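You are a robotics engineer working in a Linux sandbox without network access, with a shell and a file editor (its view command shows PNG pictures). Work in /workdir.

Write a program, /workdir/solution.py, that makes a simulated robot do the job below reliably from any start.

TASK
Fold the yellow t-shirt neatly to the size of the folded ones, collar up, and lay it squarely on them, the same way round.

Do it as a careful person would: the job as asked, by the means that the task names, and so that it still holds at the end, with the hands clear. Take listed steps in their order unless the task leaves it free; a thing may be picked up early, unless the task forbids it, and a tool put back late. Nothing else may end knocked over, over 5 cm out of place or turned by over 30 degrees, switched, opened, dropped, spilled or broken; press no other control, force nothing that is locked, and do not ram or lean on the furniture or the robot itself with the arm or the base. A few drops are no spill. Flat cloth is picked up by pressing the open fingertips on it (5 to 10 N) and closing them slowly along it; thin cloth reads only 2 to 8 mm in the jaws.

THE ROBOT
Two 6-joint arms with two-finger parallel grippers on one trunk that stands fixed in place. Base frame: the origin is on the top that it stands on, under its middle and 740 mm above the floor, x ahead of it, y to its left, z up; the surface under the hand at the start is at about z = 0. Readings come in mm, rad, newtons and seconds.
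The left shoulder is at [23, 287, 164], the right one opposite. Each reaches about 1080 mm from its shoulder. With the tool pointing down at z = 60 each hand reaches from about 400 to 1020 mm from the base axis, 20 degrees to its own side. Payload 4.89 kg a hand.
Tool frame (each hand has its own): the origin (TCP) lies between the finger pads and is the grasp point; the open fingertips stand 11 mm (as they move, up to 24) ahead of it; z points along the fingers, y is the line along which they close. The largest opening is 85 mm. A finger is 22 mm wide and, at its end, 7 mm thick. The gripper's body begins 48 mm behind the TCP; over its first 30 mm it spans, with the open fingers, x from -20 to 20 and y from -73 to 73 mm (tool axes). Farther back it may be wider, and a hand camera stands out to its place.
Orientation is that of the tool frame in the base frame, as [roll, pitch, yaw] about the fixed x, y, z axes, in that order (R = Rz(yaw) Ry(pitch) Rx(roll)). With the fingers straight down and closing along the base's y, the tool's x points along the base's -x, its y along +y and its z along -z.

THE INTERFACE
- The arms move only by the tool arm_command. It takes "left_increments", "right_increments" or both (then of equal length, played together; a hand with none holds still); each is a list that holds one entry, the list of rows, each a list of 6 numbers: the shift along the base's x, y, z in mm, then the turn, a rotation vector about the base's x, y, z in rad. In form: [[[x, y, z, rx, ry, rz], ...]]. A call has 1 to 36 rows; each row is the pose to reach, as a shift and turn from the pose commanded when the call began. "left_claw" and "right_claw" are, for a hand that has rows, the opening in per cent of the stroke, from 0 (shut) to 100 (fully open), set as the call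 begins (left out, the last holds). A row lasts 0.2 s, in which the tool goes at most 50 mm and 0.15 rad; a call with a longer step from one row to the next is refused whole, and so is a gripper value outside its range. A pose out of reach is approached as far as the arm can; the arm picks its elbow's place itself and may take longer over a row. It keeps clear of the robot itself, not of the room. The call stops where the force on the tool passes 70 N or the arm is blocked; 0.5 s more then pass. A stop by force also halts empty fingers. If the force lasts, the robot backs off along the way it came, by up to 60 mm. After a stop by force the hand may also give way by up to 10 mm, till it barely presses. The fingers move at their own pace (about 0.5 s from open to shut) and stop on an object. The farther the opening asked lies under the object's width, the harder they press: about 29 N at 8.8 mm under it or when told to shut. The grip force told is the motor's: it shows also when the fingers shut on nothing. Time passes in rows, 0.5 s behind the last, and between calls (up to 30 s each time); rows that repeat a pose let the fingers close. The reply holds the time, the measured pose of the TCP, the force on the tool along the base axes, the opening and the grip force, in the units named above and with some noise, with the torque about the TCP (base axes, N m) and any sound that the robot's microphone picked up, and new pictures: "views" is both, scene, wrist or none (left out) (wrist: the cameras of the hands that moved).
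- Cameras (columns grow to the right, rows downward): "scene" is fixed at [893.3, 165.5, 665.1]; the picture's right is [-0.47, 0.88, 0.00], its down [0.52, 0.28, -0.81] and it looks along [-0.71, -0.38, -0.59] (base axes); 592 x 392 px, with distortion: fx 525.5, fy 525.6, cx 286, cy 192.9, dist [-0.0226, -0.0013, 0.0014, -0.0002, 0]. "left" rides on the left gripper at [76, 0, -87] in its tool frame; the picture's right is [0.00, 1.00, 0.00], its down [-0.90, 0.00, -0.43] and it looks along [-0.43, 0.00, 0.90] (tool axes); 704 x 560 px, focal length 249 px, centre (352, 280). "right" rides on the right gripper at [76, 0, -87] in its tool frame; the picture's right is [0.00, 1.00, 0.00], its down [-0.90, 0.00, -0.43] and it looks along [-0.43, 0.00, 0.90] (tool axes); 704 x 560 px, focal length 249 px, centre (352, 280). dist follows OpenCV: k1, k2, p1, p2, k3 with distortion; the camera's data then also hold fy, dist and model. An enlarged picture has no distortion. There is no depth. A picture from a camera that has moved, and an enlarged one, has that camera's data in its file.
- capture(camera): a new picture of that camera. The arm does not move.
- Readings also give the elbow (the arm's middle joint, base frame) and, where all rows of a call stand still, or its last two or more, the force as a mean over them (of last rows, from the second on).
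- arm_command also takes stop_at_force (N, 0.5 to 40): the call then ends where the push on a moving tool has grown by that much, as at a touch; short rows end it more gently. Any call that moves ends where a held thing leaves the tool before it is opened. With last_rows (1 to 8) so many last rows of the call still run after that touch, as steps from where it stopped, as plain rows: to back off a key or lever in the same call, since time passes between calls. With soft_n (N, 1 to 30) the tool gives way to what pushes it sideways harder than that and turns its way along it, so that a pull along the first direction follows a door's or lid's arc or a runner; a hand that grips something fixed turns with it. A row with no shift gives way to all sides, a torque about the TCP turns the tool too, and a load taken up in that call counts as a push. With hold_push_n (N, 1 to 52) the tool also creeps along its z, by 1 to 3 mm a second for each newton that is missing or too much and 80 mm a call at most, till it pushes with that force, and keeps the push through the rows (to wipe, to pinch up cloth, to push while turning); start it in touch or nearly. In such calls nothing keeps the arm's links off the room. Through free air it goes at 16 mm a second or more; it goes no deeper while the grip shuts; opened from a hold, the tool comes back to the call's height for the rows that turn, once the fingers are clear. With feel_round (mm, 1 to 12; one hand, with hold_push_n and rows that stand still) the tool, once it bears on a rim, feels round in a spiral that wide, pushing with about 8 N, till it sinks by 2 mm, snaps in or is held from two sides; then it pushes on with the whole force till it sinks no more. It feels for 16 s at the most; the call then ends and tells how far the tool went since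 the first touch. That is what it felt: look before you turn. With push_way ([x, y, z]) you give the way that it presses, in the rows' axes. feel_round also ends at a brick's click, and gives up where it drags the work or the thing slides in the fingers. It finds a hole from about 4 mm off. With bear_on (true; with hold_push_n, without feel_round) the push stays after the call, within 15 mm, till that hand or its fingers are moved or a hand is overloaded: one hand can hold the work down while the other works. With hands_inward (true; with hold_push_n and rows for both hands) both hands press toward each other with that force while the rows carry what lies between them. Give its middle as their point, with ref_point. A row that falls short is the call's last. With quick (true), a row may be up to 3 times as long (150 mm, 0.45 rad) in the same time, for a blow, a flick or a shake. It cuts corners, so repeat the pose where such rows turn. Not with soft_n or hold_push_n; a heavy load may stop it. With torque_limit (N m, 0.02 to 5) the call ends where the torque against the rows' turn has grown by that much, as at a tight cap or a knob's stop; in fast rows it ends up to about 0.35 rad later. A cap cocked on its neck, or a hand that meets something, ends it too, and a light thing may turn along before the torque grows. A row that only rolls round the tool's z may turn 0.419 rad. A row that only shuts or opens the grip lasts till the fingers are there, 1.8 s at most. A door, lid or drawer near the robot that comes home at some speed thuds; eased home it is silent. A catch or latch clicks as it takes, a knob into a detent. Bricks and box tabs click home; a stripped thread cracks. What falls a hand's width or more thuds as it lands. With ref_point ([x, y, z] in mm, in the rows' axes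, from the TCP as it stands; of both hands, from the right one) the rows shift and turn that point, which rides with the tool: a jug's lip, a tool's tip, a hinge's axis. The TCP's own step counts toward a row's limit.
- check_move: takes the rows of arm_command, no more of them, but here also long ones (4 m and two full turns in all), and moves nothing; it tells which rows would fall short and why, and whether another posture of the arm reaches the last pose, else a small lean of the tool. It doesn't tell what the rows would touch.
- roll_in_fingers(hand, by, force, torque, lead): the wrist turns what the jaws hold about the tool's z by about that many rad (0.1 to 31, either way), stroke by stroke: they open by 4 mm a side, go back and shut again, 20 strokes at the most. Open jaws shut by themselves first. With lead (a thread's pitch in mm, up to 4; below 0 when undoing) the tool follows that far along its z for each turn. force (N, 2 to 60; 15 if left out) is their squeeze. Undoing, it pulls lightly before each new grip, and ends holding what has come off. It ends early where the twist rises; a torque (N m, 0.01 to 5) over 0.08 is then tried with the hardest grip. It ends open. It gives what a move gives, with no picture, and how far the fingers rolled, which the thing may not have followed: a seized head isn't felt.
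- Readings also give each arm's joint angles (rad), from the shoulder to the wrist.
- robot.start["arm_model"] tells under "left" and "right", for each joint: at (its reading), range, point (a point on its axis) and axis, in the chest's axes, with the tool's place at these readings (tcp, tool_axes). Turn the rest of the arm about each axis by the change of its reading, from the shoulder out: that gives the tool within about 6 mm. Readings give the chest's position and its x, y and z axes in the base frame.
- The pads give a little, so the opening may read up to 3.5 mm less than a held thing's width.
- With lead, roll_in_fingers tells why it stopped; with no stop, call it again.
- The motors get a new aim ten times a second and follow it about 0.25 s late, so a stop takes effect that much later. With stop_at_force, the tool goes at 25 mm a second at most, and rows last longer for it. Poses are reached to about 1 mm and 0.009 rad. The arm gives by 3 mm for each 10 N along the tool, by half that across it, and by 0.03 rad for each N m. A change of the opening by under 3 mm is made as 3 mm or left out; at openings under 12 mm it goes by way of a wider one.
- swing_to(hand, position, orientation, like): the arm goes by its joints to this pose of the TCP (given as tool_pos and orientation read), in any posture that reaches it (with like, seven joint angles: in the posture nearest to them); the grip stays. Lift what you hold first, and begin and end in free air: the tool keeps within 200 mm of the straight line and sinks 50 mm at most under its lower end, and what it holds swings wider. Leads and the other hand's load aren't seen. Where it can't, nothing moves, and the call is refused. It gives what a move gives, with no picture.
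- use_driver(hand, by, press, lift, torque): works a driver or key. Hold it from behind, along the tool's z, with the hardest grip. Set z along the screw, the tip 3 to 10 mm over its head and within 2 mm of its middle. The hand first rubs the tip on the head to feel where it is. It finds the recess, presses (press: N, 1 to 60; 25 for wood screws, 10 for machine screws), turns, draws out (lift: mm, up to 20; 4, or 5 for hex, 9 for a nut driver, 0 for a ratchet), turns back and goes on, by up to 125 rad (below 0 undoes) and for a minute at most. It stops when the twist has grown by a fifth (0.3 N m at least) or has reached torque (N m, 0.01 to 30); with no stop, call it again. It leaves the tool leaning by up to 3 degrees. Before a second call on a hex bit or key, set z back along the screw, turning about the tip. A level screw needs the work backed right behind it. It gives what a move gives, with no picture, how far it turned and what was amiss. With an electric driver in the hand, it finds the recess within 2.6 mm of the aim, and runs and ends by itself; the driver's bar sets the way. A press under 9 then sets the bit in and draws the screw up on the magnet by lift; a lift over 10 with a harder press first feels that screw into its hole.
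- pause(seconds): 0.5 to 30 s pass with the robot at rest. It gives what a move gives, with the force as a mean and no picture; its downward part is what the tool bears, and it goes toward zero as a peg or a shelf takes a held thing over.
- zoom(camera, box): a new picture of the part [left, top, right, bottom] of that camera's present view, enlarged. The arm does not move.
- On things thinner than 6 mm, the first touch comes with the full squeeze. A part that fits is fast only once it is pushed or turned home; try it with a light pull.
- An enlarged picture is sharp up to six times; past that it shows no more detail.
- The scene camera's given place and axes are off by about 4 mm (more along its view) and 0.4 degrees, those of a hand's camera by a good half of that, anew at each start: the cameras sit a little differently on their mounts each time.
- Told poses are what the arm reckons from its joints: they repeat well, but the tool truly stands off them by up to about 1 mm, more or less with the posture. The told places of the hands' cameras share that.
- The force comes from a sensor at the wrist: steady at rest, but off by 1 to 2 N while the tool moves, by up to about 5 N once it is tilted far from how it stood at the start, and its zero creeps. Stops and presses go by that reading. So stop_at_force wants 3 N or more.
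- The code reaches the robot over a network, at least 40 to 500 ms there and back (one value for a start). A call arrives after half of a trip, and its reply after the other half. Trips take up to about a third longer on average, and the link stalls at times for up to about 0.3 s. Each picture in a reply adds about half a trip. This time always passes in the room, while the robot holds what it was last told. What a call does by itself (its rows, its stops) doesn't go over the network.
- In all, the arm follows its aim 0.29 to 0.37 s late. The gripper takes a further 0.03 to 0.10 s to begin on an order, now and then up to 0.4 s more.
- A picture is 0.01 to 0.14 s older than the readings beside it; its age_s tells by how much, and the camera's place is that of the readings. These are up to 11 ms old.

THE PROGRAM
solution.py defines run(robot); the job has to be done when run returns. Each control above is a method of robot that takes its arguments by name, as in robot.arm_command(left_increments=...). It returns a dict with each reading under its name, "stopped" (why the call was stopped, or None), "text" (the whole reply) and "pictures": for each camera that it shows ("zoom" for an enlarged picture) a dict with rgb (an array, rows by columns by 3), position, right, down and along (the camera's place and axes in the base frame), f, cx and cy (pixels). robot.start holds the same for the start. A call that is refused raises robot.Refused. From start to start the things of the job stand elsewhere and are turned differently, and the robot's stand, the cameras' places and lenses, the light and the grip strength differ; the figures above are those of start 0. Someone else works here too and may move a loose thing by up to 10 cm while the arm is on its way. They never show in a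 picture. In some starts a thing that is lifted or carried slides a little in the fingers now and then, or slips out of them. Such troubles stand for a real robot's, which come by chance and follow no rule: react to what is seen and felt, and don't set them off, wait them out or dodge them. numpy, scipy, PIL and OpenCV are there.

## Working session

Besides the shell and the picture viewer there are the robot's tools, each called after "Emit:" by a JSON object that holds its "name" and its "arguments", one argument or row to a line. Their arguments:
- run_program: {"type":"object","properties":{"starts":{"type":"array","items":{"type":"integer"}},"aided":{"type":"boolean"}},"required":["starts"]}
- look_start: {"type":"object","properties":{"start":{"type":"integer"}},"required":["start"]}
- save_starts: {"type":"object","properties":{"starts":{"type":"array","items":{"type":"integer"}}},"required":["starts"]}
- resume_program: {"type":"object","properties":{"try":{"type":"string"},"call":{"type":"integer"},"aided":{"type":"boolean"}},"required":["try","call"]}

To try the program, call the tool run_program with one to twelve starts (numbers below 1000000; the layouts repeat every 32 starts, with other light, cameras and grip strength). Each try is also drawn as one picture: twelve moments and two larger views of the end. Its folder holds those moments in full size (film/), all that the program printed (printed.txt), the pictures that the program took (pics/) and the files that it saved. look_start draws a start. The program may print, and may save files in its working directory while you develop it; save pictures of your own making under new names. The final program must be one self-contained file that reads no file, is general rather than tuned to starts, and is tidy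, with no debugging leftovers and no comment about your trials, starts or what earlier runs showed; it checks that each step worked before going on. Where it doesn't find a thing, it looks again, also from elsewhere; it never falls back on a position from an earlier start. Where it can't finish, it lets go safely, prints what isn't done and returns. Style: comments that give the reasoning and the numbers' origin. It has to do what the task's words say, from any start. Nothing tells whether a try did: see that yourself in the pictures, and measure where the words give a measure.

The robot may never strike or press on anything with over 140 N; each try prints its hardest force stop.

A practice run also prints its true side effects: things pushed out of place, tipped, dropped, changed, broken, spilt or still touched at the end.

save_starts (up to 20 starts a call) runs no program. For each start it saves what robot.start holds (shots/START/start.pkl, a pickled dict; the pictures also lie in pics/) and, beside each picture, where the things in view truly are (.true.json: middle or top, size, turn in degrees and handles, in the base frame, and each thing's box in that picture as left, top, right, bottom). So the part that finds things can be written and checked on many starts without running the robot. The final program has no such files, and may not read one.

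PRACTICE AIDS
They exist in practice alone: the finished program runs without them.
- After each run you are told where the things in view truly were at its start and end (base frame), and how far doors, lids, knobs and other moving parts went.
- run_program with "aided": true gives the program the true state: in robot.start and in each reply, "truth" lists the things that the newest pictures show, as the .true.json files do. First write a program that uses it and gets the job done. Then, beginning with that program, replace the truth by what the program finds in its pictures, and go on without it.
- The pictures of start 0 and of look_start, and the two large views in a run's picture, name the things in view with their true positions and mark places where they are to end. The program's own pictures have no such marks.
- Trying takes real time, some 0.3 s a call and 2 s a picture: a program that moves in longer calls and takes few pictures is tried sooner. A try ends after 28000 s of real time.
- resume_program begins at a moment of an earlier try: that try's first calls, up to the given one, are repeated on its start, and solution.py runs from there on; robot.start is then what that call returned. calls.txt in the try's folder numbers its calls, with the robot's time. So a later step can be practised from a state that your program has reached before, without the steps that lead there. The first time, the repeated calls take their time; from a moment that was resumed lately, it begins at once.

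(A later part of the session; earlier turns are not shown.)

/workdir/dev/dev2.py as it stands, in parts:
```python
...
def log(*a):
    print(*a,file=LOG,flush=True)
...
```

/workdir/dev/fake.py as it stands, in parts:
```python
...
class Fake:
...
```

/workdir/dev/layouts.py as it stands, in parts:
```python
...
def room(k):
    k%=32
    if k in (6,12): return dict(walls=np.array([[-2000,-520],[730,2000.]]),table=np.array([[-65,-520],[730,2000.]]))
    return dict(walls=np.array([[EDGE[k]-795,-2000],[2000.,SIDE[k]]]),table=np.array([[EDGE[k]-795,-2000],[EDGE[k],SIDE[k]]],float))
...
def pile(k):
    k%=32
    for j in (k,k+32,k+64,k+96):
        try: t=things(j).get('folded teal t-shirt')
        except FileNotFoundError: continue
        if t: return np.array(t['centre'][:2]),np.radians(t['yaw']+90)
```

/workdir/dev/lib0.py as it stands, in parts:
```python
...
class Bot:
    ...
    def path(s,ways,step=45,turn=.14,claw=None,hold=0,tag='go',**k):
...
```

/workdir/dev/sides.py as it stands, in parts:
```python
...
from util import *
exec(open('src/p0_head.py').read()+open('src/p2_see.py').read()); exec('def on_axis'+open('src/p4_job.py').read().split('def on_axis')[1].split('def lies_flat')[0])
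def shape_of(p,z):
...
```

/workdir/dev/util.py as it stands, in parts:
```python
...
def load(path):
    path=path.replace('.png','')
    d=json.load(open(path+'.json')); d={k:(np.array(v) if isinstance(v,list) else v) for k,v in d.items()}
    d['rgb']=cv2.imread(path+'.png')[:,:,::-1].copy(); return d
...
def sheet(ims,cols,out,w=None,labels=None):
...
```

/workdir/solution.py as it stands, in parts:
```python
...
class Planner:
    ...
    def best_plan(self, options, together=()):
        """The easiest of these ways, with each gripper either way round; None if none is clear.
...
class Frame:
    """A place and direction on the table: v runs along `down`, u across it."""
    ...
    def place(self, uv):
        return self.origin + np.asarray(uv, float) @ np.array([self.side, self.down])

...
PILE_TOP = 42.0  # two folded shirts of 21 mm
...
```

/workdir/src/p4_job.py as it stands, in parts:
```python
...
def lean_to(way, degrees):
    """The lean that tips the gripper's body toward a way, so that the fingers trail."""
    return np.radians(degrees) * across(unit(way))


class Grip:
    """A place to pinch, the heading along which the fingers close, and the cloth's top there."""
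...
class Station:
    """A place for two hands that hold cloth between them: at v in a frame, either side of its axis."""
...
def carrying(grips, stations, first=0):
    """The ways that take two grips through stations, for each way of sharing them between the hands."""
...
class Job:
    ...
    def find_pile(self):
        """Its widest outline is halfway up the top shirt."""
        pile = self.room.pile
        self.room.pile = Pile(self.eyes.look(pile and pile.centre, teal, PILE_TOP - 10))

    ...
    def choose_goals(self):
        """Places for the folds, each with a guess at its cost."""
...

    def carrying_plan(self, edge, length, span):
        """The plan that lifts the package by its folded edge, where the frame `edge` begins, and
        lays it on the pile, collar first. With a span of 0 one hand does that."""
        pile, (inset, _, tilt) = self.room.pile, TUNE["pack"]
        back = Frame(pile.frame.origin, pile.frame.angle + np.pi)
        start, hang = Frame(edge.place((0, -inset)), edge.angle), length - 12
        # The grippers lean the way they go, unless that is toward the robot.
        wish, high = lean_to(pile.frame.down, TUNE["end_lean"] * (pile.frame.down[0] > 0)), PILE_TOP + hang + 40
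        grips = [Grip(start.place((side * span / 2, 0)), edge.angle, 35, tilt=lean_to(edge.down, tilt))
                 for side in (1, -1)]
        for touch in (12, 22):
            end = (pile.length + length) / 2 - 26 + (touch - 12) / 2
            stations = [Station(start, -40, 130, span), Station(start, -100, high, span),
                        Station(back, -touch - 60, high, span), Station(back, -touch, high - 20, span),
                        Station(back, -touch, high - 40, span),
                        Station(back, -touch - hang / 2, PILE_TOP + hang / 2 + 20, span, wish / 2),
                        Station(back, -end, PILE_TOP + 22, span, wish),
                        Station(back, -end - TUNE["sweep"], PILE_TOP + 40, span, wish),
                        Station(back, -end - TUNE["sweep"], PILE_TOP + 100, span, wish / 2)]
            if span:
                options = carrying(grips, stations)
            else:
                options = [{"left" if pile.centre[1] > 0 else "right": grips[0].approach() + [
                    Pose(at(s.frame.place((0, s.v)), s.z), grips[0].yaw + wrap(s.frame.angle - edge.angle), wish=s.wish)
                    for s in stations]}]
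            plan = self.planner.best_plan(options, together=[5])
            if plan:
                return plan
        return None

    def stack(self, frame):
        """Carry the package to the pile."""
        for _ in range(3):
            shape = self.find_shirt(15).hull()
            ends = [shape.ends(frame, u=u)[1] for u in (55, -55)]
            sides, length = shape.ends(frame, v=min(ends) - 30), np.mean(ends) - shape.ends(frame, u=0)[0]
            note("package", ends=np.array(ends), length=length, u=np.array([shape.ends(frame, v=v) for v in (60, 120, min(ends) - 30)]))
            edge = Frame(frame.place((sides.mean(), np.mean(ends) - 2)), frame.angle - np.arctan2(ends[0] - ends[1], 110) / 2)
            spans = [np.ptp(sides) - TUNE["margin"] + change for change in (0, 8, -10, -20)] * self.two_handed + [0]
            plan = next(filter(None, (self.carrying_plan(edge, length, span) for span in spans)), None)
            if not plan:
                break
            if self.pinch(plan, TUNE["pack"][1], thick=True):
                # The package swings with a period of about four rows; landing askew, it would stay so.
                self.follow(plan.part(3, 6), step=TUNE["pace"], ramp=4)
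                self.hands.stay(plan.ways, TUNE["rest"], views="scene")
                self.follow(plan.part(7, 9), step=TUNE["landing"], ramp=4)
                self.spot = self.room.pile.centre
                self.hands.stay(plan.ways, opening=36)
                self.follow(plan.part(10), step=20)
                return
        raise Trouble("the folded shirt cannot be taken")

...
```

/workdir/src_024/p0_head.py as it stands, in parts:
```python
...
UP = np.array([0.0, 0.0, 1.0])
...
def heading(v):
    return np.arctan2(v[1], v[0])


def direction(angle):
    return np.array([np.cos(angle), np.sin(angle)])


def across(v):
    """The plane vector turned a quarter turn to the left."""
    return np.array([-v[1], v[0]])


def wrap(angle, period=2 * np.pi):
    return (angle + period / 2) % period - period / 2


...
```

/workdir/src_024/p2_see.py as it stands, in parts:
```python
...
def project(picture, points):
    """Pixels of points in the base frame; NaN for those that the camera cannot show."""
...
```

```bash
cd /workdir; for k in 7 8 2 16 15 26 4 9 17 6; do echo "== $k"; grep -E '^@ (strip|package|result)' runs/024_start$k/log.txt | sed 's/ cpu=.*//' | cut -c1-150; grep -n -A3 "views" runs/024_start$k/log.txt | head -1 | cut -c1-200; done; python3 dev/res.py 024 7,8,2,16,15,26,4,9,17,6; cat dev/hang.py
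```

```text
== 7
@ strip length=419.5 widths=[[-83, 83], [-85, 81], [-86, 85], [-88, 88]]
@ package ends=[226, 222] length=223.5 u=[[-88, 87], [-86, 93], [-83, 93]]
@ result off=[-1, -11, 11, 11] u=[[-76, 105], [-90, 102], [-93, 92]] fill=90.1 print=3160.0
93:  #71 arm_ 8r {'views': 'scene'} real 36/1630 t 187.6 | l [304, 281, 293] F[1, -1, 0] o7.2 | r [316, 137, 294] F[0, 1, 0] o6.4 
== 8
@ strip length=422.3 widths=[[-82, 82], [-82, 80], [-84, 85], [-88, 87]]
@ package ends=[234, 227] length=221.6 u=[[-84, 90], [-86, 92], [-89, 91]]
@ result off=[4, -13, 9, 6] u=[[-82, 99], [-89, 102], [-84, 96]] fill=93.2 print=3172.0
94:  #72 arm_ 8r {'views': 'scene'} real 32/1647 t 196.2 | l [200, 336, 287] F[1, -2, -2] o6.9 | r [172, 186, 293] F[0, 0, 0] o6.4 
== 2
@ strip length=419.9 widths=[[-82, 82], [-81, 80], [-84, 84], [-85, 86]]
@ package ends=[237, 233] length=226.4 u=[[-87, 83], [-87, 87], [-87, 85]]
@ result off=[-6, -13, 4, 1] u=[[-88, 97], [-99, 95], [-87, 91]] fill=91.7 print=3388.0
93:  #71 arm_ 8r {'views': 'scene'} real 28/1727 t 187.9 | l [253, 444, 292] F[1, 0, 1] o6.6 | r [173, 324, 297] F[1, 0, 0] o6.3 
== 16
@ strip length=417.2 widths=[[-86, 87], [-84, 83], [-87, 85], [-83, 82]]
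@ package ends=[234, 228] length=228.7 u=[[-89, 86], [-88, 94], [-87, 91]]
@ result off=[-1, -11, 12, 13] u=[[-81, 101], [-93, 105], [-93, 96]] fill=90.5 print=3188.0
94:  #72 arm_ 8r {'views': 'scene'} real 19/1820 t 237.3 | l [267, 633, 296] F[0, -1, -2] o6.8 | r [201, 500, 288] F[5, -1, -1] o7.2 
== 15
@ strip length=420.4 widths=[[-91, 91], [-85, 89], [-83, 89], [-75, 78]]
@ package ends=[226, 228] length=223.6 u=[[-91, 89], [-90, 90], [-85, 91]]
@ result off=[-9, -8, 17, 5] u=[[-101, 108], [-100, 102], [-95, 87]] fill=89.5 print=2352.0
94:  #72 arm_ 8r {'views': 'scene'} real 84/1816 t 228.5 | l [202, 393, 286] F[0, -1, -1] o6.3 | r [202, 251, 291] F[-1, 0, -2] o6.9 
== 26
@ strip length=422.0 widths=[[-95, 96], [-94, 92], [-94, 93], [-88, 87]]
@ package ends=[226, 213] length=232.1 u=[[-95, 99], [-103, 91], [-108, 81]]
@ result off=[-4, -9, 18, 11] u=[[-93, 111], [-96, 111], [-88, 107]] fill=93.2 print=3068.0
94:  #72 arm_ 8r {'views': 'scene'} real 24/1639 t 191.5 | l [227, 344, 297] F[-2, -1, 1] o6.1 | r [153, 203, 303] F[0, 1, 0] o6.8 
== 4
@ strip length=416.7 widths=[[-85, 85], [-83, 83], [-81, 85], [-77, 79]]
@ package ends=[224, 224] length=223.6 u=[[-97, 73], [-96, 78], [-95, 80]]
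@ result off=[7, -6, 6, 7] u=[[-81, 99], [-83, 96], [-85, 91]] fill=93.1 print=3036.0
93:  #71 arm_ 8r {'views': 'scene'} real 42/1559 t 211.4 | l [214, 454, 289] F[1, -1, -2] o6.7 | r [174, 313, 282] F[2, 0, -2] o6.7 
== 9
@ strip length=414.4 widths=[[-85, 86], [-79, 84], [-80, 79], [-76, 76]]
@ package ends=[236, 231] length=232.6 u=[[-94, 83], [-90, 83], [-88, 81]]
@ result off=[7, -15, 34, 12] u=[[-65, 127], [-79, 119], [-85, 92]] fill=83.2 print=1740.0
93:  #71 arm_ 8r {'views': 'scene'} real 42/1764 t 207.6 | l [169, 286, 292] F[1, -1, 0] o5.5 | r [219, 153, 295] F[-3, 0, -2] o6.8 
== 17
@ strip length=421.7 widths=[[-85, 85], [-84, 83], [-83, 86], [-78, 80]]
@ package ends=[219, 220] length=225.6 u=[[-91, 85], [-87, 95], [-81, 98]]
@ result off=[6, -10, 34, 3] u=[[-67, 126], [-80, 119], [-85, 97]] fill=83.4 print=2980.0
93:  #71 arm_ 8r {'views': 'scene'} real 42/1618 t 193.8 | l [173, 369, 289] F[1, -2, 2] o6.5 | r [189, 226, 296] F[-1, 1, 0] o7.5 
== 6
@ strip length=424.8 widths=[[-80, 80], [-80, 80], [-84, 84], [-83, 81]]
@ package ends=[227, 229] length=220.1 u=[[-84, 84], [-85, 86], [-85, 89]]
@ result off=[3, -4, 28, 9] u=[[-72, 115], [-86, 118], [-90, 94]] fill=86.3 print=2800.0
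93:  #71 arm_ 8r {'views': 'scene'} real 37/1774 t 211.4 | l [383, -236, 291] F[-1, -1, -1] o6.9 | r [317, -359, 289] F[-2, 2, 0] o6.3 
# rectified views: the strip at the grips (top row) and hanging (bottom row)
import sys,re; sys.path.insert(0,'dev')
from util import *
exec(open('src/p0_head.py').read()+open('src/p2_see.py').read())
from scipy.spatial.transform import Rotation as R
ims=[];ims2=[];lab=[]
def tcps(l): return [np.array(eval(x),float) for x in re.findall(r'[lr] (\[.*?\])',l)]
def plane(c,o,e1,e2,a,b,res):
    U,V=np.meshgrid(np.arange(a[0],a[1],res),np.arange(b[0],b[1],res))
    px=np.nan_to_num(project(c,o+U[...,None]*e1+V[...,None]*e2),nan=-9).astype(np.float32)
    im=cv2.remap(c['rgb'],px[...,0],px[...,1],cv2.INTER_LINEAR); return np.clip(im*(220/max(np.percentile(c['rgb'],97),1)),0,255).astype(np.uint8)
for key in sys.argv[1:]:
    run,k=key.split(':'); d=f'runs/{run}_start{k}'; L=open(d+'/log.txt').read().splitlines()
    i=next(i for i,l in enumerate(L) if l.startswith('@ strip'))
    g=tcps(next(l for l in L[i:] if "'claw': 0" in l)); h=tcps(next(l for l in L[i:] if "'views'" in l))
    nz=sum(' zoom ' in l for l in L[:i]); zs=sorted(glob.glob(d+'/pics/*zoom.png'))
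    c=load(zs[nz-2]); o=(g[0]+g[1])/2; o[2]=8; e=g[0]-g[1]; e[2]=0; sp=np.linalg.norm(e); e/=sp; n=np.cross([0,0,1],e)
    im=plane(c,o,e,n,(-130,130),(-50,420),1.25)
    for s in (1,-1): cv2.circle(im,(int((130+s*sp/2)/1.25),40),3,(255,0,0),-1)
    cv2.line(im,(104,0),(104,400),(0,0,255),1); ims.append(im)
    sc=[p for p in sorted(glob.glob(d+'/pics/*scene.png')) if '/000_' not in p][0]; c=load(sc)
    o=(h[0]+h[1])/2-[0,0,24]; e=h[0]-h[1]; e[2]=0; e/=np.linalg.norm(e)
    im=plane(c,o,e,np.array([0,0,-1.]),(-130,130),(-50,420),1.25); cv2.line(im,(104,0),(104,400),(0,0,255),1); ims2.append(im); lab.append(key)
out=np.vstack([np.hstack(ims),np.hstack(ims2)])
for i,l in enumerate(lab): cv2.putText(out,l,(i*208+3,14),0,.5,(255,255,255),1)
cv2.imwrite('tmp/a.png',out[...,::-1])
```

View /workdir/tmp/a.png

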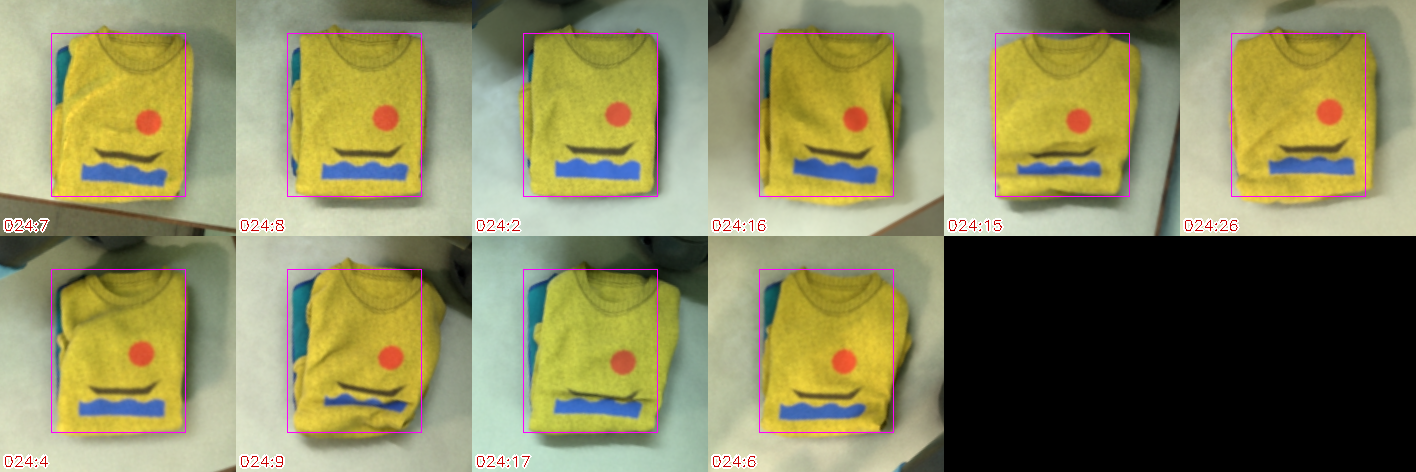

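```bash
cd /workdir; cat > dev/hang2.py <<'E'
# the package as it hangs over the pile, rectified, with the pile's +u to the right
import sys,re; sys.path.insert(0,'dev')
from util import *
exec(open('src/p0_head.py').read()+open('src/p2_see.py').read())
ims=[];lab=[]
def tcps(l): return [np.array(eval(x),float) for x in re.findall(r'[lr] (\[.*?\])',l)]
for k in sys.argv[2].split(','):
    d=f'runs/{sys.argv[1]}_start{k}'; L=open(d+'/log.txt').read().splitlines()
    l=[l for l in L if l.startswith('@ room')][0]; a=np.radians(float(l.split('angle=')[1].split()[0])); e=np.r_[across(direction(a)),0]
    h=tcps(next(l for l in L if "'views'" in l)); c=load([p for p in sorted(glob.glob(d+'/pics/*scene.png')) if '/000_' not in p][0])
    o=(h[0]+h[1])/2; U,V=np.meshgrid(np.arange(-140,140,1.2),np.arange(-20,300,1.2))
    px=np.nan_to_num(project(c,o+U[...,None]*e-V[...,None]*UP),nan=-9).astype(np.float32)
    im=cv2.remap(c['rgb'],px[...,0],px[...,1],cv2.INTER_LINEAR); im=np.clip(im*(220/np.percentile(c['rgb'],97)),0,255).astype(np.uint8)
    for u in (-90,0,90): cv2.line(im,(int((140+u)/1.2),0),(int((140+u)/1.2),400),(255,0,255),1)
    ims.append(im); r=c['position']-o; lab.append(f'{k} {np.degrees(wrap(heading(r)-a)):.0f}')
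sheet(ims,5,'tmp/a.png',labels=lab)
E
python3 dev/hang2.py 024 7,8,2,16,15,26,4,9,17,6
```

```text
(no output)
```

View /workdir/tmp/a.png

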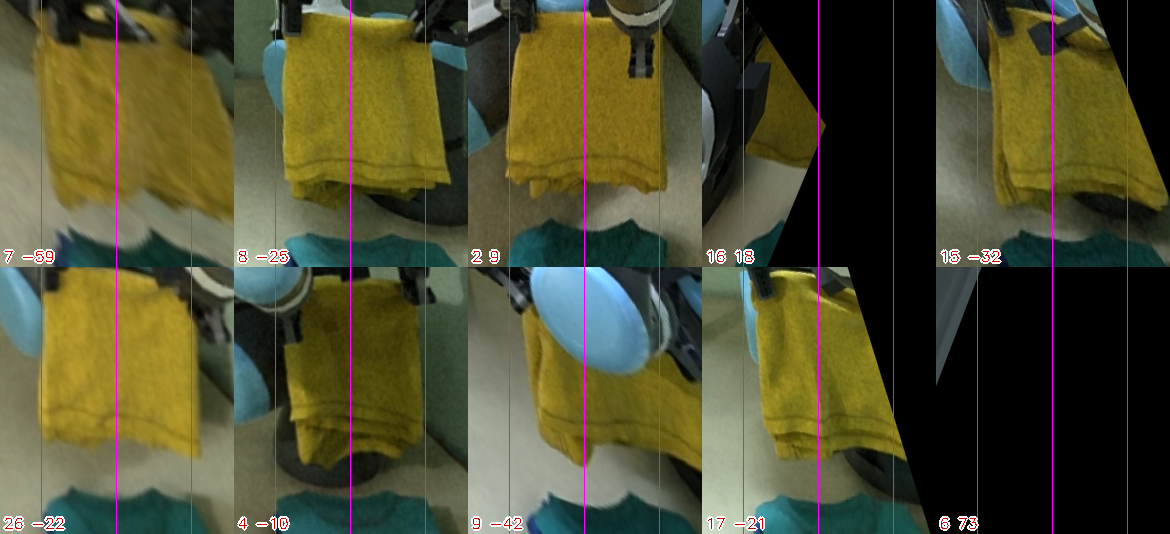

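```bash
cd /workdir; ls runs/024_start9 runs/024_start9/film; cat runs/024_start9/printed.txt | head; tail -32 runs/024_start9/log.txt | cut -c1-190; ls runs/*.* 2>/dev/null | head
```

```text
runs/024_start9:
calls.txt
film
film.png
log.txt
pics
printed.txt
solution.py

runs/024_start9/film:
00_0s.png
01_19s.png
02_42s.png
03_57s.png
04_77s.png
05_91s.png
06_117s.png
07_132s.png
08_153s.png
09_173s.png
10_208s.png
11_220s.png
  #52 zoom 0r {'camera': 'right'} real 2/1172 t None 
@ neck misfit=2.2 shift=[-4, 3] cpu=29
@ side side=-1 spots=[] cpu=29
@ strip length=414.4 widths=[[-85, 86], [-79, 84], [-80, 79], [-76, 76]] cpu=29
@ plan gap=18.5 cost=0.4 yaw=[[-166, -166], [14, 14]] end=[[367, 75, 24], [255, 60, 24]] lean=[[-34, -9], [-14, -8]] cpu=29
  #53 arm_ 28r {'claw': 47} real 9/1182 t 152.8 | l [444, -233, 115] F[0, 0, 0] o40.0 | r [339, -272, 114] F[0, 0, 0] o40.0 
  #54 arm_ 2r {'claw': 35} real 2/1184 t 154.0 | l [446, -233, 53] F[0, 0, 0] o30.0 | r [339, -272, 54] F[0, 0, 0] o30.0 
  #55 arm_ 5r {'stop_at_force': 5} real 23/1207 t 155.9 | l [445, -233, 28] F[0, 0, 3] o30.4 | r [339, -273, 28] F[0, 0, 3] o30.0 
  #56 arm_ 3r {'hold_push_n': 8} real 24/1231 t 157.3 | l [445, -233, 28] F[0, 1, 8] o30.4 | r [339, -273, 27] F[-2, 0, 8] o30.0 
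  #57 arm_ 1r {'hold_push_n': 7, 'claw': 0} real 91/1322 t 163.1 | l [445, -233, 29] F[0, 1, 6] o2.9 | r [339, -273, 28] F[0, 0, 7] o4.8 
  #58 arm_ 18r {} real 63/1385 t 167.5 | l [363, 89, 40] F[-2, -1, 0] o2.9 | r [251, 65, 44] F[1, 1, 1] o4.3 
  #59 arm_ 1r {'claw': 31} real 54/1439 t 173.3 | l [363, 89, 40] F[-2, -1, 0] o25.6 | r [251, 65, 44] F[1, 1, 0] o26.4 
  #60 arm_ 3r {} real 14/1453 t 174.7 | l [356, 118, 46] F[-1, -1, 0] o25.6 | r [243, 94, 51] F[0, 0, 0] o26.4 
  #61 arm_ 33r {'claw': 47} real 24/1477 t 182.2 | l [344, 276, 523] F[0, 0, 0] o39.6 | r [450, -340, 354] F[0, 0, 0] o40.4 
  #62 zoom 0r {'camera': 'left'} real 1/1478 t None 
  #63 arm_ 7r {'claw': 47} real 3/1482 t 184.9 | l [388, 30, 524] F[0, 0, 0] o39.6 | r [450, -340, 354] F[0, 0, 0] o40.4 
  #64 zoom 0r {'camera': 'left'} real 2/1483 t None 
@ package ends=[236, 231] length=232.6 u=[[-94, 83], [-90, 83], [-88, 81]] cpu=30
@ plan gap=16.7 cost=1.1 yaw=[[13, -65], [13, -65]] end=[[342, 383, 142], [401, 257, 142]] lean=[[21, 12], [40, 0]] cpu=32
  #65 arm_ 11r {'claw': 47} real 6/1492 t 190.5 | l [278, -98, 128] F[0, 0, 1] o39.6 | r [421, -65, 126] F[-2, 0, 0] o40.4 
  #66 arm_ 2r {'claw': 59} real 2/1493 t 191.7 | l [279, -97, 71] F[1, 1, 1] o49.6 | r [423, -65, 72] F[-1, 0, -1] o50.4 
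  #67 arm_ 8r {'stop_at_force': 5} real 22/1515 t 194.5 | l [279, -98, 30] F[1, 0, 1] o49.6 | r [422, -65, 30] F[-2, 0, 1] o50.4 stopped in row 8 (right hand): the force on the tool changed 
  #68 arm_ 3r {'hold_push_n': 8} real 18/1533 t 195.9 | l [279, -98, 28] F[0, -2, 9] o50.4 | r [422, -65, 30] F[-1, -2, 9] o51.1 
  #69 arm_ 1r {'hold_push_n': 7, 'claw': 0} real 48/1581 t 197.7 | l [279, -99, 30] F[2, 1, 8] o6.5 | r [421, -64, 29] F[-1, 0, 8] o7.6 
  #70 arm_ 33r {} real 141/1722 t 205.2 | l [169, 286, 292] F[1, -1, 0] o5.5 | r [219, 153, 295] F[-3, 0, -2] o6.8 
  #71 arm_ 8r {'views': 'scene'} real 42/1764 t 207.6 | l [169, 286, 292] F[1, -1, 0] o5.5 | r [219, 153, 295] F[-3, 0, -2] o6.8 
  #72 arm_ 16r {} real 76/1841 t 211.7 | l [343, 369, 82] F[0, -1, 1] o5.5 | r [397, 235, 80] F[-3, -1, -1] o6.8 
  #73 arm_ 1r {'claw': 42} real 14/1855 t 213.1 | l [343, 369, 82] F[0, 0, 0] o35.5 | r [397, 234, 80] F[-3, -2, -1] o36.0 
  #74 arm_ 5r {} real 14/1869 t 214.9 | l [347, 376, 164] F[2, 0, 0] o35.5 | r [401, 242, 160] F[0, -1, -1] o36.0 
  #75 arm_ 17r {'claw': 47} real 5/1874 t 219.2 | l [343, 276, 524] F[1, 1, 0] o39.6 | r [450, -340, 354] F[0, 0, 0] o40.0 
  #76 zoom 0r {'camera': 'left'} real 2/1877 t None 
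@ result off=[7, -15, 34, 12] u=[[-65, 127], [-79, 119], [-85, 92]] fill=83.2 print=1740.0 cpu=33
```

```bash
cd /workdir; python3 - <<'E'
import cv2,glob,numpy as np
ims=[]
for k in (7,2,8,9,17,6):
    im=cv2.imread(f'runs/024_start{k}/film.png'); print(im.shape)
    f=sorted(glob.glob(f'runs/024_start{k}/film/*.png'))[-1]; im=cv2.imread(f)
    b,g,r=[im[...,i].astype(float) for i in range(3)]; m=(b<0.5*g)&(r>0.9*g)&(r<1.4*g)&(g>60); ys,xs=np.nonzero(cv2.erode(m.astype(np.uint8),np.ones((7,7))))
    cx,cy=int(np.median(xs)),int(np.median(ys)); im=cv2.copyMakeBorder(im,200,200,200,200,0); h=int(max(np.ptp(xs),np.ptp(ys))*0.65); h=min(h,150)
    ims.append(cv2.resize(im[cy+200-int(h*.75):cy+200+int(h*.75),cx+200-h:cx+200+h],(400,300),interpolation=cv2.INTER_CUBIC))
cv2.imwrite('tmp/a.png',np.vstack([np.hstack(ims[:3]),np.hstack(ims[3:])]))
E
```

```text
(1000, 1280, 3)
(1000, 1280, 3)
(1000, 1280, 3)
(1000, 1280, 3)
(1000, 1280, 3)
(1000, 1280, 3)
numpy/_core/fromnumeric.py:3860: RuntimeWarning: Mean of empty slice.
  return _methods._mean(a, axis=axis, dtype=dtype,
numpy/_core/_methods.py:144: RuntimeWarning: invalid value encountered in scalar divide
  ret = ret.dtype.type(ret / rcount)
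Traceback (most recent call last):
  File "<stdin>", line 7, in <module>
ValueError: cannot convert float NaN to integer
```

View /workdir/tmp/a.png

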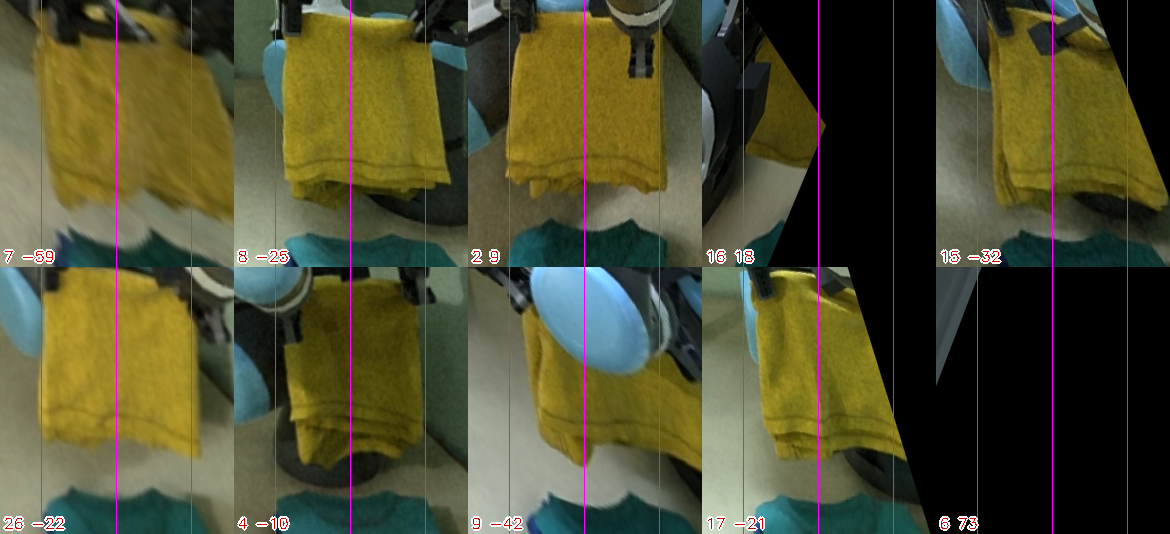

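```bash
cd /workdir; cat > dev/endview.py <<'E'
import cv2,glob,numpy as np,sys
ims=[]
for k in sys.argv[2].split(','):
    f=sorted(glob.glob(f'runs/{sys.argv[1]}_start{k}/film/*.png'))[-1]; im=cv2.imread(f)
    b,g,r=[im[...,i].astype(float) for i in range(3)]; m=(b<0.55*g)&(r>0.9*g)&(r<1.4*g)&(g>30); ys,xs=np.nonzero(cv2.erode(m.astype(np.uint8),np.ones((5,5))))
    if len(xs)<50: ims.append(cv2.resize(im,(360,270))); continue
    cx,cy=int(np.median(xs)),int(np.median(ys)); im=cv2.copyMakeBorder(im,200,200,200,200,0); h=int(np.sqrt(len(xs))*1.1); h=min(h,190)
    ims.append(cv2.resize(im[cy+200-int(h*.7):cy+200+int(h*.8),cx+200-h:cx+200+h],(360,270),interpolation=cv2.INTER_CUBIC))
while len(ims)%3: ims.append(0*ims[0])
cv2.imwrite('tmp/a.png',np.vstack([np.hstack(ims[i:i+3]) for i in range(0,len(ims),3)]))
E
python3 dev/endview.py 024 7,2,8,26,17,4
```

```text
(no output)
```

View /workdir/tmp/a.png

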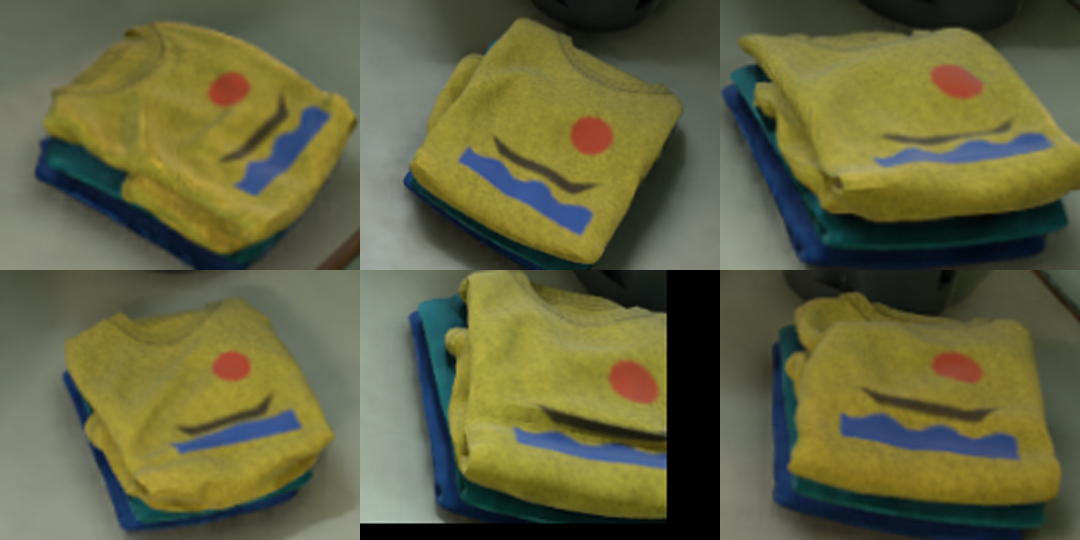

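```bash
cd /workdir; python3 - <<'E'
import cv2
im=cv2.imread('runs/024_start2/film.png'); cv2.imwrite('tmp/a.png',im[520:])
E
cat shots/2/pics/000_scene.true.json | python3 -c "
import json,sys
for t in json.load(sys.stdin)['things']: print(json.dumps(t)[:900])"
```

```text
{"name": "yellow t-shirt", "centre": [324.0, 113.0, 26.0], "corners": [[427.0, 57.0, 5.0], [400.0, 178.0, 32.0], [243.0, 221.0, 8.0], [270.0, 12.0, 8.0]], "top_z": 73.0, "own_corners": [[308.0, 123.0, 1.0], [331.0, 60.0, 1.0], [345.0, 20.0, 5.0], [273.0, 198.0, 1.0]], "lies_open": 0.24, "neck": [303.0, 0.0, 1.0], "box": [205, 246, 354, 344]}
{"name": "folded teal t-shirt", "centre": [298.0, 342.0, 31.0], "size": [189.0, 229.0, 21.0], "yaw": 60.0, "tilt": 0, "foot_top_z": [21.0, 42.0], "box": [350, 221, 472, 350]}
{"name": "folded blue t-shirt", "centre": [290.0, 339.0, 10.0], "size": [189.0, 229.0, 21.0], "yaw": 57.0, "tilt": 0, "foot_top_z": [-2.0, 22.0], "box": [346, 247, 436, 351]}
```

View /workdir/tmp/a.png

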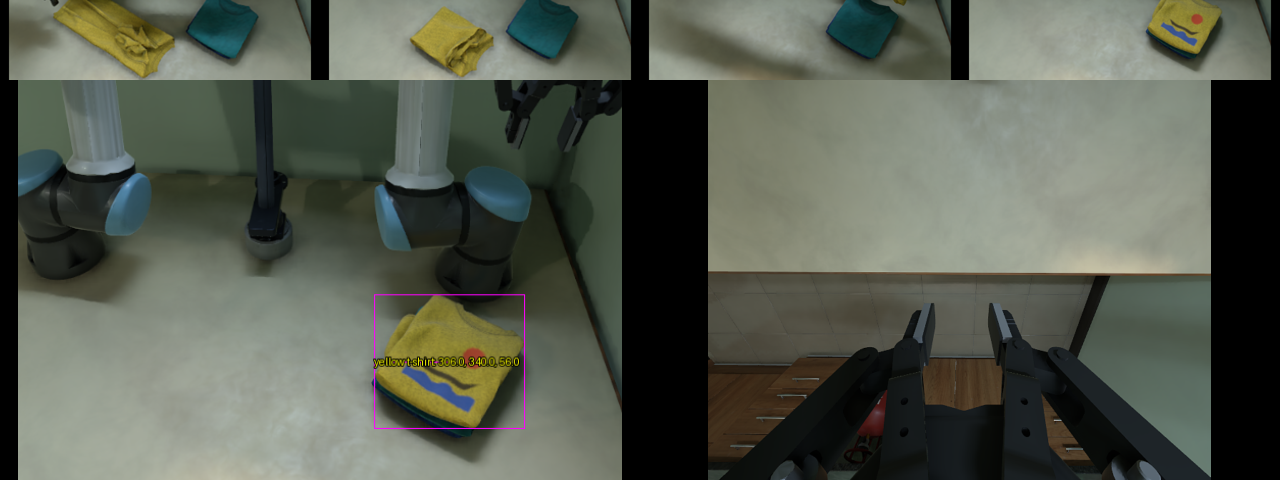

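```bash
cd /workdir; cat dev/carry.py dev/why.py; python3 - <<'E'
import re
s=open('src/p4_job.py').read()
old=s[s.index("    def carrying_plan("):s.index("    def stack(")]
new='''    def carrying_plan(self, edge, length, span, touches=None):
        """The plan that lifts the package by its folded edge, where the frame `edge` begins, and
        lays it on the pile, collar first."""
        pile, (inset, _, tilt) = self.room.pile, TUNE["pack"]
        back = Frame(pile.frame.origin, pile.frame.angle + np.pi)
        aside = Frame(pile.frame.place((TUNE["aside"], 0)), back.angle)
        start, hang = Frame(edge.place((0, -inset)), edge.angle), PILE_TOP + length - 12
        # The grippers lean the way they go, unless that is toward the robot.
        wish = lean_to(pile.frame.down, TUNE["end_lean"] * (pile.frame.down[0] > 0))
        grips = [Grip(start.place((side * span / 2, 0)), edge.angle, 35, tilt=lean_to(edge.down, tilt))
                 for side in (1, -1)]
        end, early = (pile.length + length) / 2 - TUNE["short"], TUNE["early"] * wish
        for touch in touches or TUNE["touches"]:
            down = TUNE["down"] - max(touch + 10, 0)
            stations = [Station(start, -40, 130, span), Station(start, -100, hang + 40, span),
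                        Station(aside, -72, hang + 40, span, early), Station(aside, -touch, hang + 20, span, early),
                        Station(aside, -touch, hang - down, span, early),
                        Station(aside, -touch - 70, hang - TUNE["down"] - 8, span, early),
                        Station(back, -145, PILE_TOP + 108, span, (early + wish) / 2),
                        Station(back, -end, PILE_TOP + 22, span, wish),
                        Station(back, -end - TUNE["sweep"], PILE_TOP + 40, span, wish),
                        Station(back, -end - TUNE["sweep"], PILE_TOP + 100, span, wish / 2)]
            plan = self.planner.best_plan(carrying(grips, stations), together=[5])
            if plan:
                plan.touch = touch
                return plan
        return None

'''
open('src/p4_job.py','w').write(s.replace(old,new))
E
cat > dev/tune.py <<'E'
TUNE=dict(spreads=5,twist=1.0,side_lean=15,shoulder=150,end_lean=35,widths=(90,85,81,85),fold=215,pack=(12,50,0),margin=30,two=True,sweep=14,pace=30,rest=8,landing=26,aside=0,short=26,early=0,touches=(-30,-10,15),down=42)
VARS={}
E
python3 dev/build.py
cat > dev/back.py <<'E'
import sys,os,time; sys.path.insert(0,'/workdir/dev')
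import numpy as np, fake
src=open('/workdir/solution.py').read(); os.chdir('/workdir/tmp')
for k in sys.argv[1:]:
    g={}; exec(compile(src,'solution.py','exec'),g); Frame=g['Frame']; g['TUNE']['two']=False; t=time.time()
    j=g['Job'](fake.Fake(int(k),g)); j.find_pile(); j.choose_goals(); pile=j.room.pile; F=pile.frame; j.two_handed=True
    goals=[f for c,f in j.goals if abs(g['wrap'](f.angle-F.angle-np.pi))<np.radians(115)][:1]; row=[]
    for d in (-55,-35,-15,12):
        r=[]
        for f in goals:
            p=j.carrying_plan(Frame(f.place((0,215)),f.angle),220,148,[d]); r.append(f'{p.cost:.1f}' if p else 'X')
            if p: r[-1]+=str([round(np.degrees(np.linalg.norm(w[p.given[8]].lean))) for w in p.ways.values()])
        row.append(f'{d}:'+'/'.join(r))
    print(k,np.round(pile.centre),round(np.degrees(F.angle)),[round(np.degrees(f.angle)) for f in goals],*row,f'{time.time()-t:.0f}s',flush=True)
E
export OMP_NUM_THREADS=1 OPENBLAS_NUM_THREADS=1; (python3 dev/back.py $(seq 0 2 31) > tmp/b0.txt 2>&1 & python3 dev/back.py $(seq 1 2 31) > tmp/b1.txt 2>&1; wait); cat tmp/b0.txt tmp/b1.txt | sort -n
```

```text
# two-handed carry cost from the best goals of a layout
import sys,os,time; sys.path.insert(0,'/workdir/dev')
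import numpy as np, fake
src=open('/workdir/solution.py').read(); os.chdir('/workdir/tmp')
tune={}
for a in sys.argv[1:]:
    if '=' in a: tune.update(eval('dict('+a+')'))
for k in [a for a in sys.argv[1:] if '=' not in a]:
    g={}; exec(compile(src,'solution.py','exec'),g); g['TUNE'].update(tune); Frame=g['Frame']
    j=g['Job'](fake.Fake(int(k),g)); j.find_pile(); j.choose_goals(); pile=j.room.pile; seen={}
    print(k,np.round(pile.centre),round(np.degrees(pile.frame.angle)),len(j.goals))
    for c,f in j.goals:
        a=round(np.degrees(f.angle))
        if seen.setdefault(a,0)>=1 or len(seen)>6: continue
        seen[a]+=1; t=time.time(); edge=Frame(f.place((0,pile.length)),f.angle); row=[]
        for span in (135,120):
            p=j.carrying_plan(edge,222,span); row.append(f'{p.cost:.1f}/{p.gap:.0f}' if p else 'X')
        print('  ',a,np.round(edge.origin),f'{c:.2f}',row,f'{time.time()-t:.0f}s',flush=True)
# where along the two-handed carry the gap is least:  why.py K angle span [key=value]
import sys,os,time; sys.path.insert(0,'/workdir/dev')
import numpy as np, fake
src=open('/workdir/solution.py').read(); os.chdir('/workdir/tmp')
k,ang,span=map(int,sys.argv[1:4])
g={}; exec(compile(src,'solution.py','exec'),g); Frame=g['Frame']
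for a in sys.argv[4:]: g['TUNE'].update(eval('dict('+a+')'))
j=g['Job'](fake.Fake(k,g)); j.find_pile(); j.choose_goals(); pile=j.room.pile; P=j.planner
f=Frame(g["TUNE"]["at"],np.radians(ang)) if "at" in g["TUNE"] else [f for c,f in j.goals if round(np.degrees(f.angle))==ang][0]
_p=P.plan
def plan(ways,together=(),f=1):
    p=_p(ways,together,f); tr={h:g['resampled'](w,[1]*p.given[-1]) for h,w in p.ways.items()}; b={h:P.arms[h].balls(*t)[0] for h,t in tr.items()}
    print('gap',round(p.gap),'yaw',[np.degrees([w[0].yaw,w[-1].yaw]).round().tolist() for w in p.ways.values()])
    for h in tr:
        own=P.arms[h].clearance(*tr[h],P.walls,None); both=P.arms[h].clearance(*tr[h],P.walls,b[g['other_than'](h)]) if len(b)>1 else own
        print('  ',h[0],' '.join(('|' if i in p.given else '')+f'{min(o,99):.0f}'+('' if c>=min(o,12) else f'({c:.0f})') for i,(o,c) in enumerate(zip(own,both))))
    return p
P.plan=plan
_e=P._either_way
def either(h,w):
    r=_e(h,w)
    if not r: print('no way',h,[round(max(P.gaps(h,g['Pose'](p.tip,p.yaw+t,p.lean,p.wish)).max() for t in (0,np.pi,-np.pi))) for p in w])
    return r
P._either_way=either
j.carrying_plan(Frame(f.place((0,222)),f.angle),222,span)
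built 1441 lines
0 [279. 293.] 32 [105] -55:2.0[62, 40] -35:1.7[62, 40] -15:1.3[62, 40] 12:1.0[50, 32] 14s
1 [338. 373.] 14 [105] -55:0.9[50, 50] -35:0.9[50, 16] -15:0.9[40, 16] 12:0.6[32, 8] 9s
2 [298. 342.] 330 [90] -55:X -35:X -15:X 12:1.2[32, 16] 13s
3 [273. 549.] 357 [105] -55:X -35:X -15:X 12:1.1[40, 50] 12s
4 [283. 356.] 342 [105] -55:X -35:X -15:X 12:1.7[40, 32] 13s
5 [284. 553.] 9 [105] -55:X -35:X -15:X 12:0.7[32, 40] 15s
6 [ 256. -247.] 149 [0] -55:1.1[24, 40] -35:1.2[16, 32] -15:1.2[8, 24] 12:1.2[16, 32] 14s
7 [412. 228.] 8 [90] -55:0.9[24, 8] -35:0.9[24, 8] -15:0.9[16, 8] 12:0.9[16, 8] 8s
8 [287. 251.] 355 [75] -55:2.0[62, 16] -35:1.1[62, 16] -15:1.1[50, 16] 12:1.1[40, 0] 10s
9 [276. 277.] 25 [105] -55:X -35:1.7[62, 24] -15:1.1[62, 24] 12:0.9[50, 8] 10s
10 [323. 428.] 331 [180] -55:X -35:X -15:1.1[50, 62] 12:0.7[16, 40] 18s
11 [303. 441.] 8 [105] -55:X -35:X -15:1.4[62, 62] 12:1.2[50, 40] 13s
12 [ 229. -243.] 170 [0] -55:1.5[0, 8] -35:1.5[0, 8] -15:1.5[0, 8] 12:1.5[0, 16] 33s
13 [372. 292.] 6 [90] -55:0.9[40, 24] -35:0.9[32, 24] -15:0.9[32, 24] 12:0.9[24, 24] 10s
14 [306. 479.] 11 [90] -55:X -35:X -15:X 12:1.2[32, 24] 12s
15 [299. 351.] 11 [180] -55:X -35:1.9[62, 8] -15:0.9[50, 40] 12:1.0[50, 16] 16s
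16 [313. 523.] 331 [105] -55:1.6[40, 62] -35:1.3[40, 62] -15:1.1[40, 62] 12:1.1[32, 62] 15s
17 [280. 324.] 12 [105] -55:X -35:X -15:1.9[62, 40] 12:0.9[50, 40] 11s
18 [321. 408.] 18 [180] -55:X -35:1.3[62, 16] -15:1.5[50, 40] 12:0.6[32, 8] 22s
19 [371. 338.] 350 [180] -55:1.1[50, 32] -35:0.9[50, 32] -15:0.7[40, 32] 12:0.6[32, 24] 16s
20 [244. 601.] 4 [90] -55:X -35:X -15:X 12:X 12s
21 [317. 385.] 5 [180] -55:X -35:1.8[62, 50] -15:1.4[62, 62] 12:1.1[62, 50] 23s
22 [313. 344.] 4 [180] -55:2.2[62, 40] -35:1.1[62, 24] -15:0.9[50, 24] 12:0.6[32, 8] 19s
23 [238. 646.] 331 [105] -55:X -35:X -15:X 12:X 11s
24 [365. 287.] 2 [75] -55:0.9[40, 24] -35:0.7[32, 24] -15:0.7[32, 24] 12:0.6[24, 16] 8s
25 [335. 285.] 341 [75] -55:1.6[50, 50] -35:0.8[40, 32] -15:0.7[32, 16] 12:0.6[24, 0] 11s
26 [282. 238.] 337 [90] -55:X -35:X -15:1.2[50, 24] 12:1.2[32, 8] 11s
27 [283. 334.] 344 [90] -55:X -35:X -15:X 12:1.2[40, 32] 19s
28 [352. 281.] 5 [90] -55:0.8[40, 24] -35:0.8[40, 24] -15:0.6[32, 24] 12:0.6[32, 24] 9s
29 [306. 251.] 11 [90] -55:1.1[62, 32] -35:1.1[62, 32] -15:0.9[40, 8] 12:0.9[40, 8] 9s
30 [354. 528.] 336 [180] -55:1.7[32, 50] -35:1.6[50, 62] -15:1.1[32, 62] 12:0.7[16, 40] 21s
31 [289. 305.] 27 [105] -55:1.4[50, 32] -35:0.9[50, 24] -15:0.9[50, 24] 12:0.9[50, 24] 10s
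```

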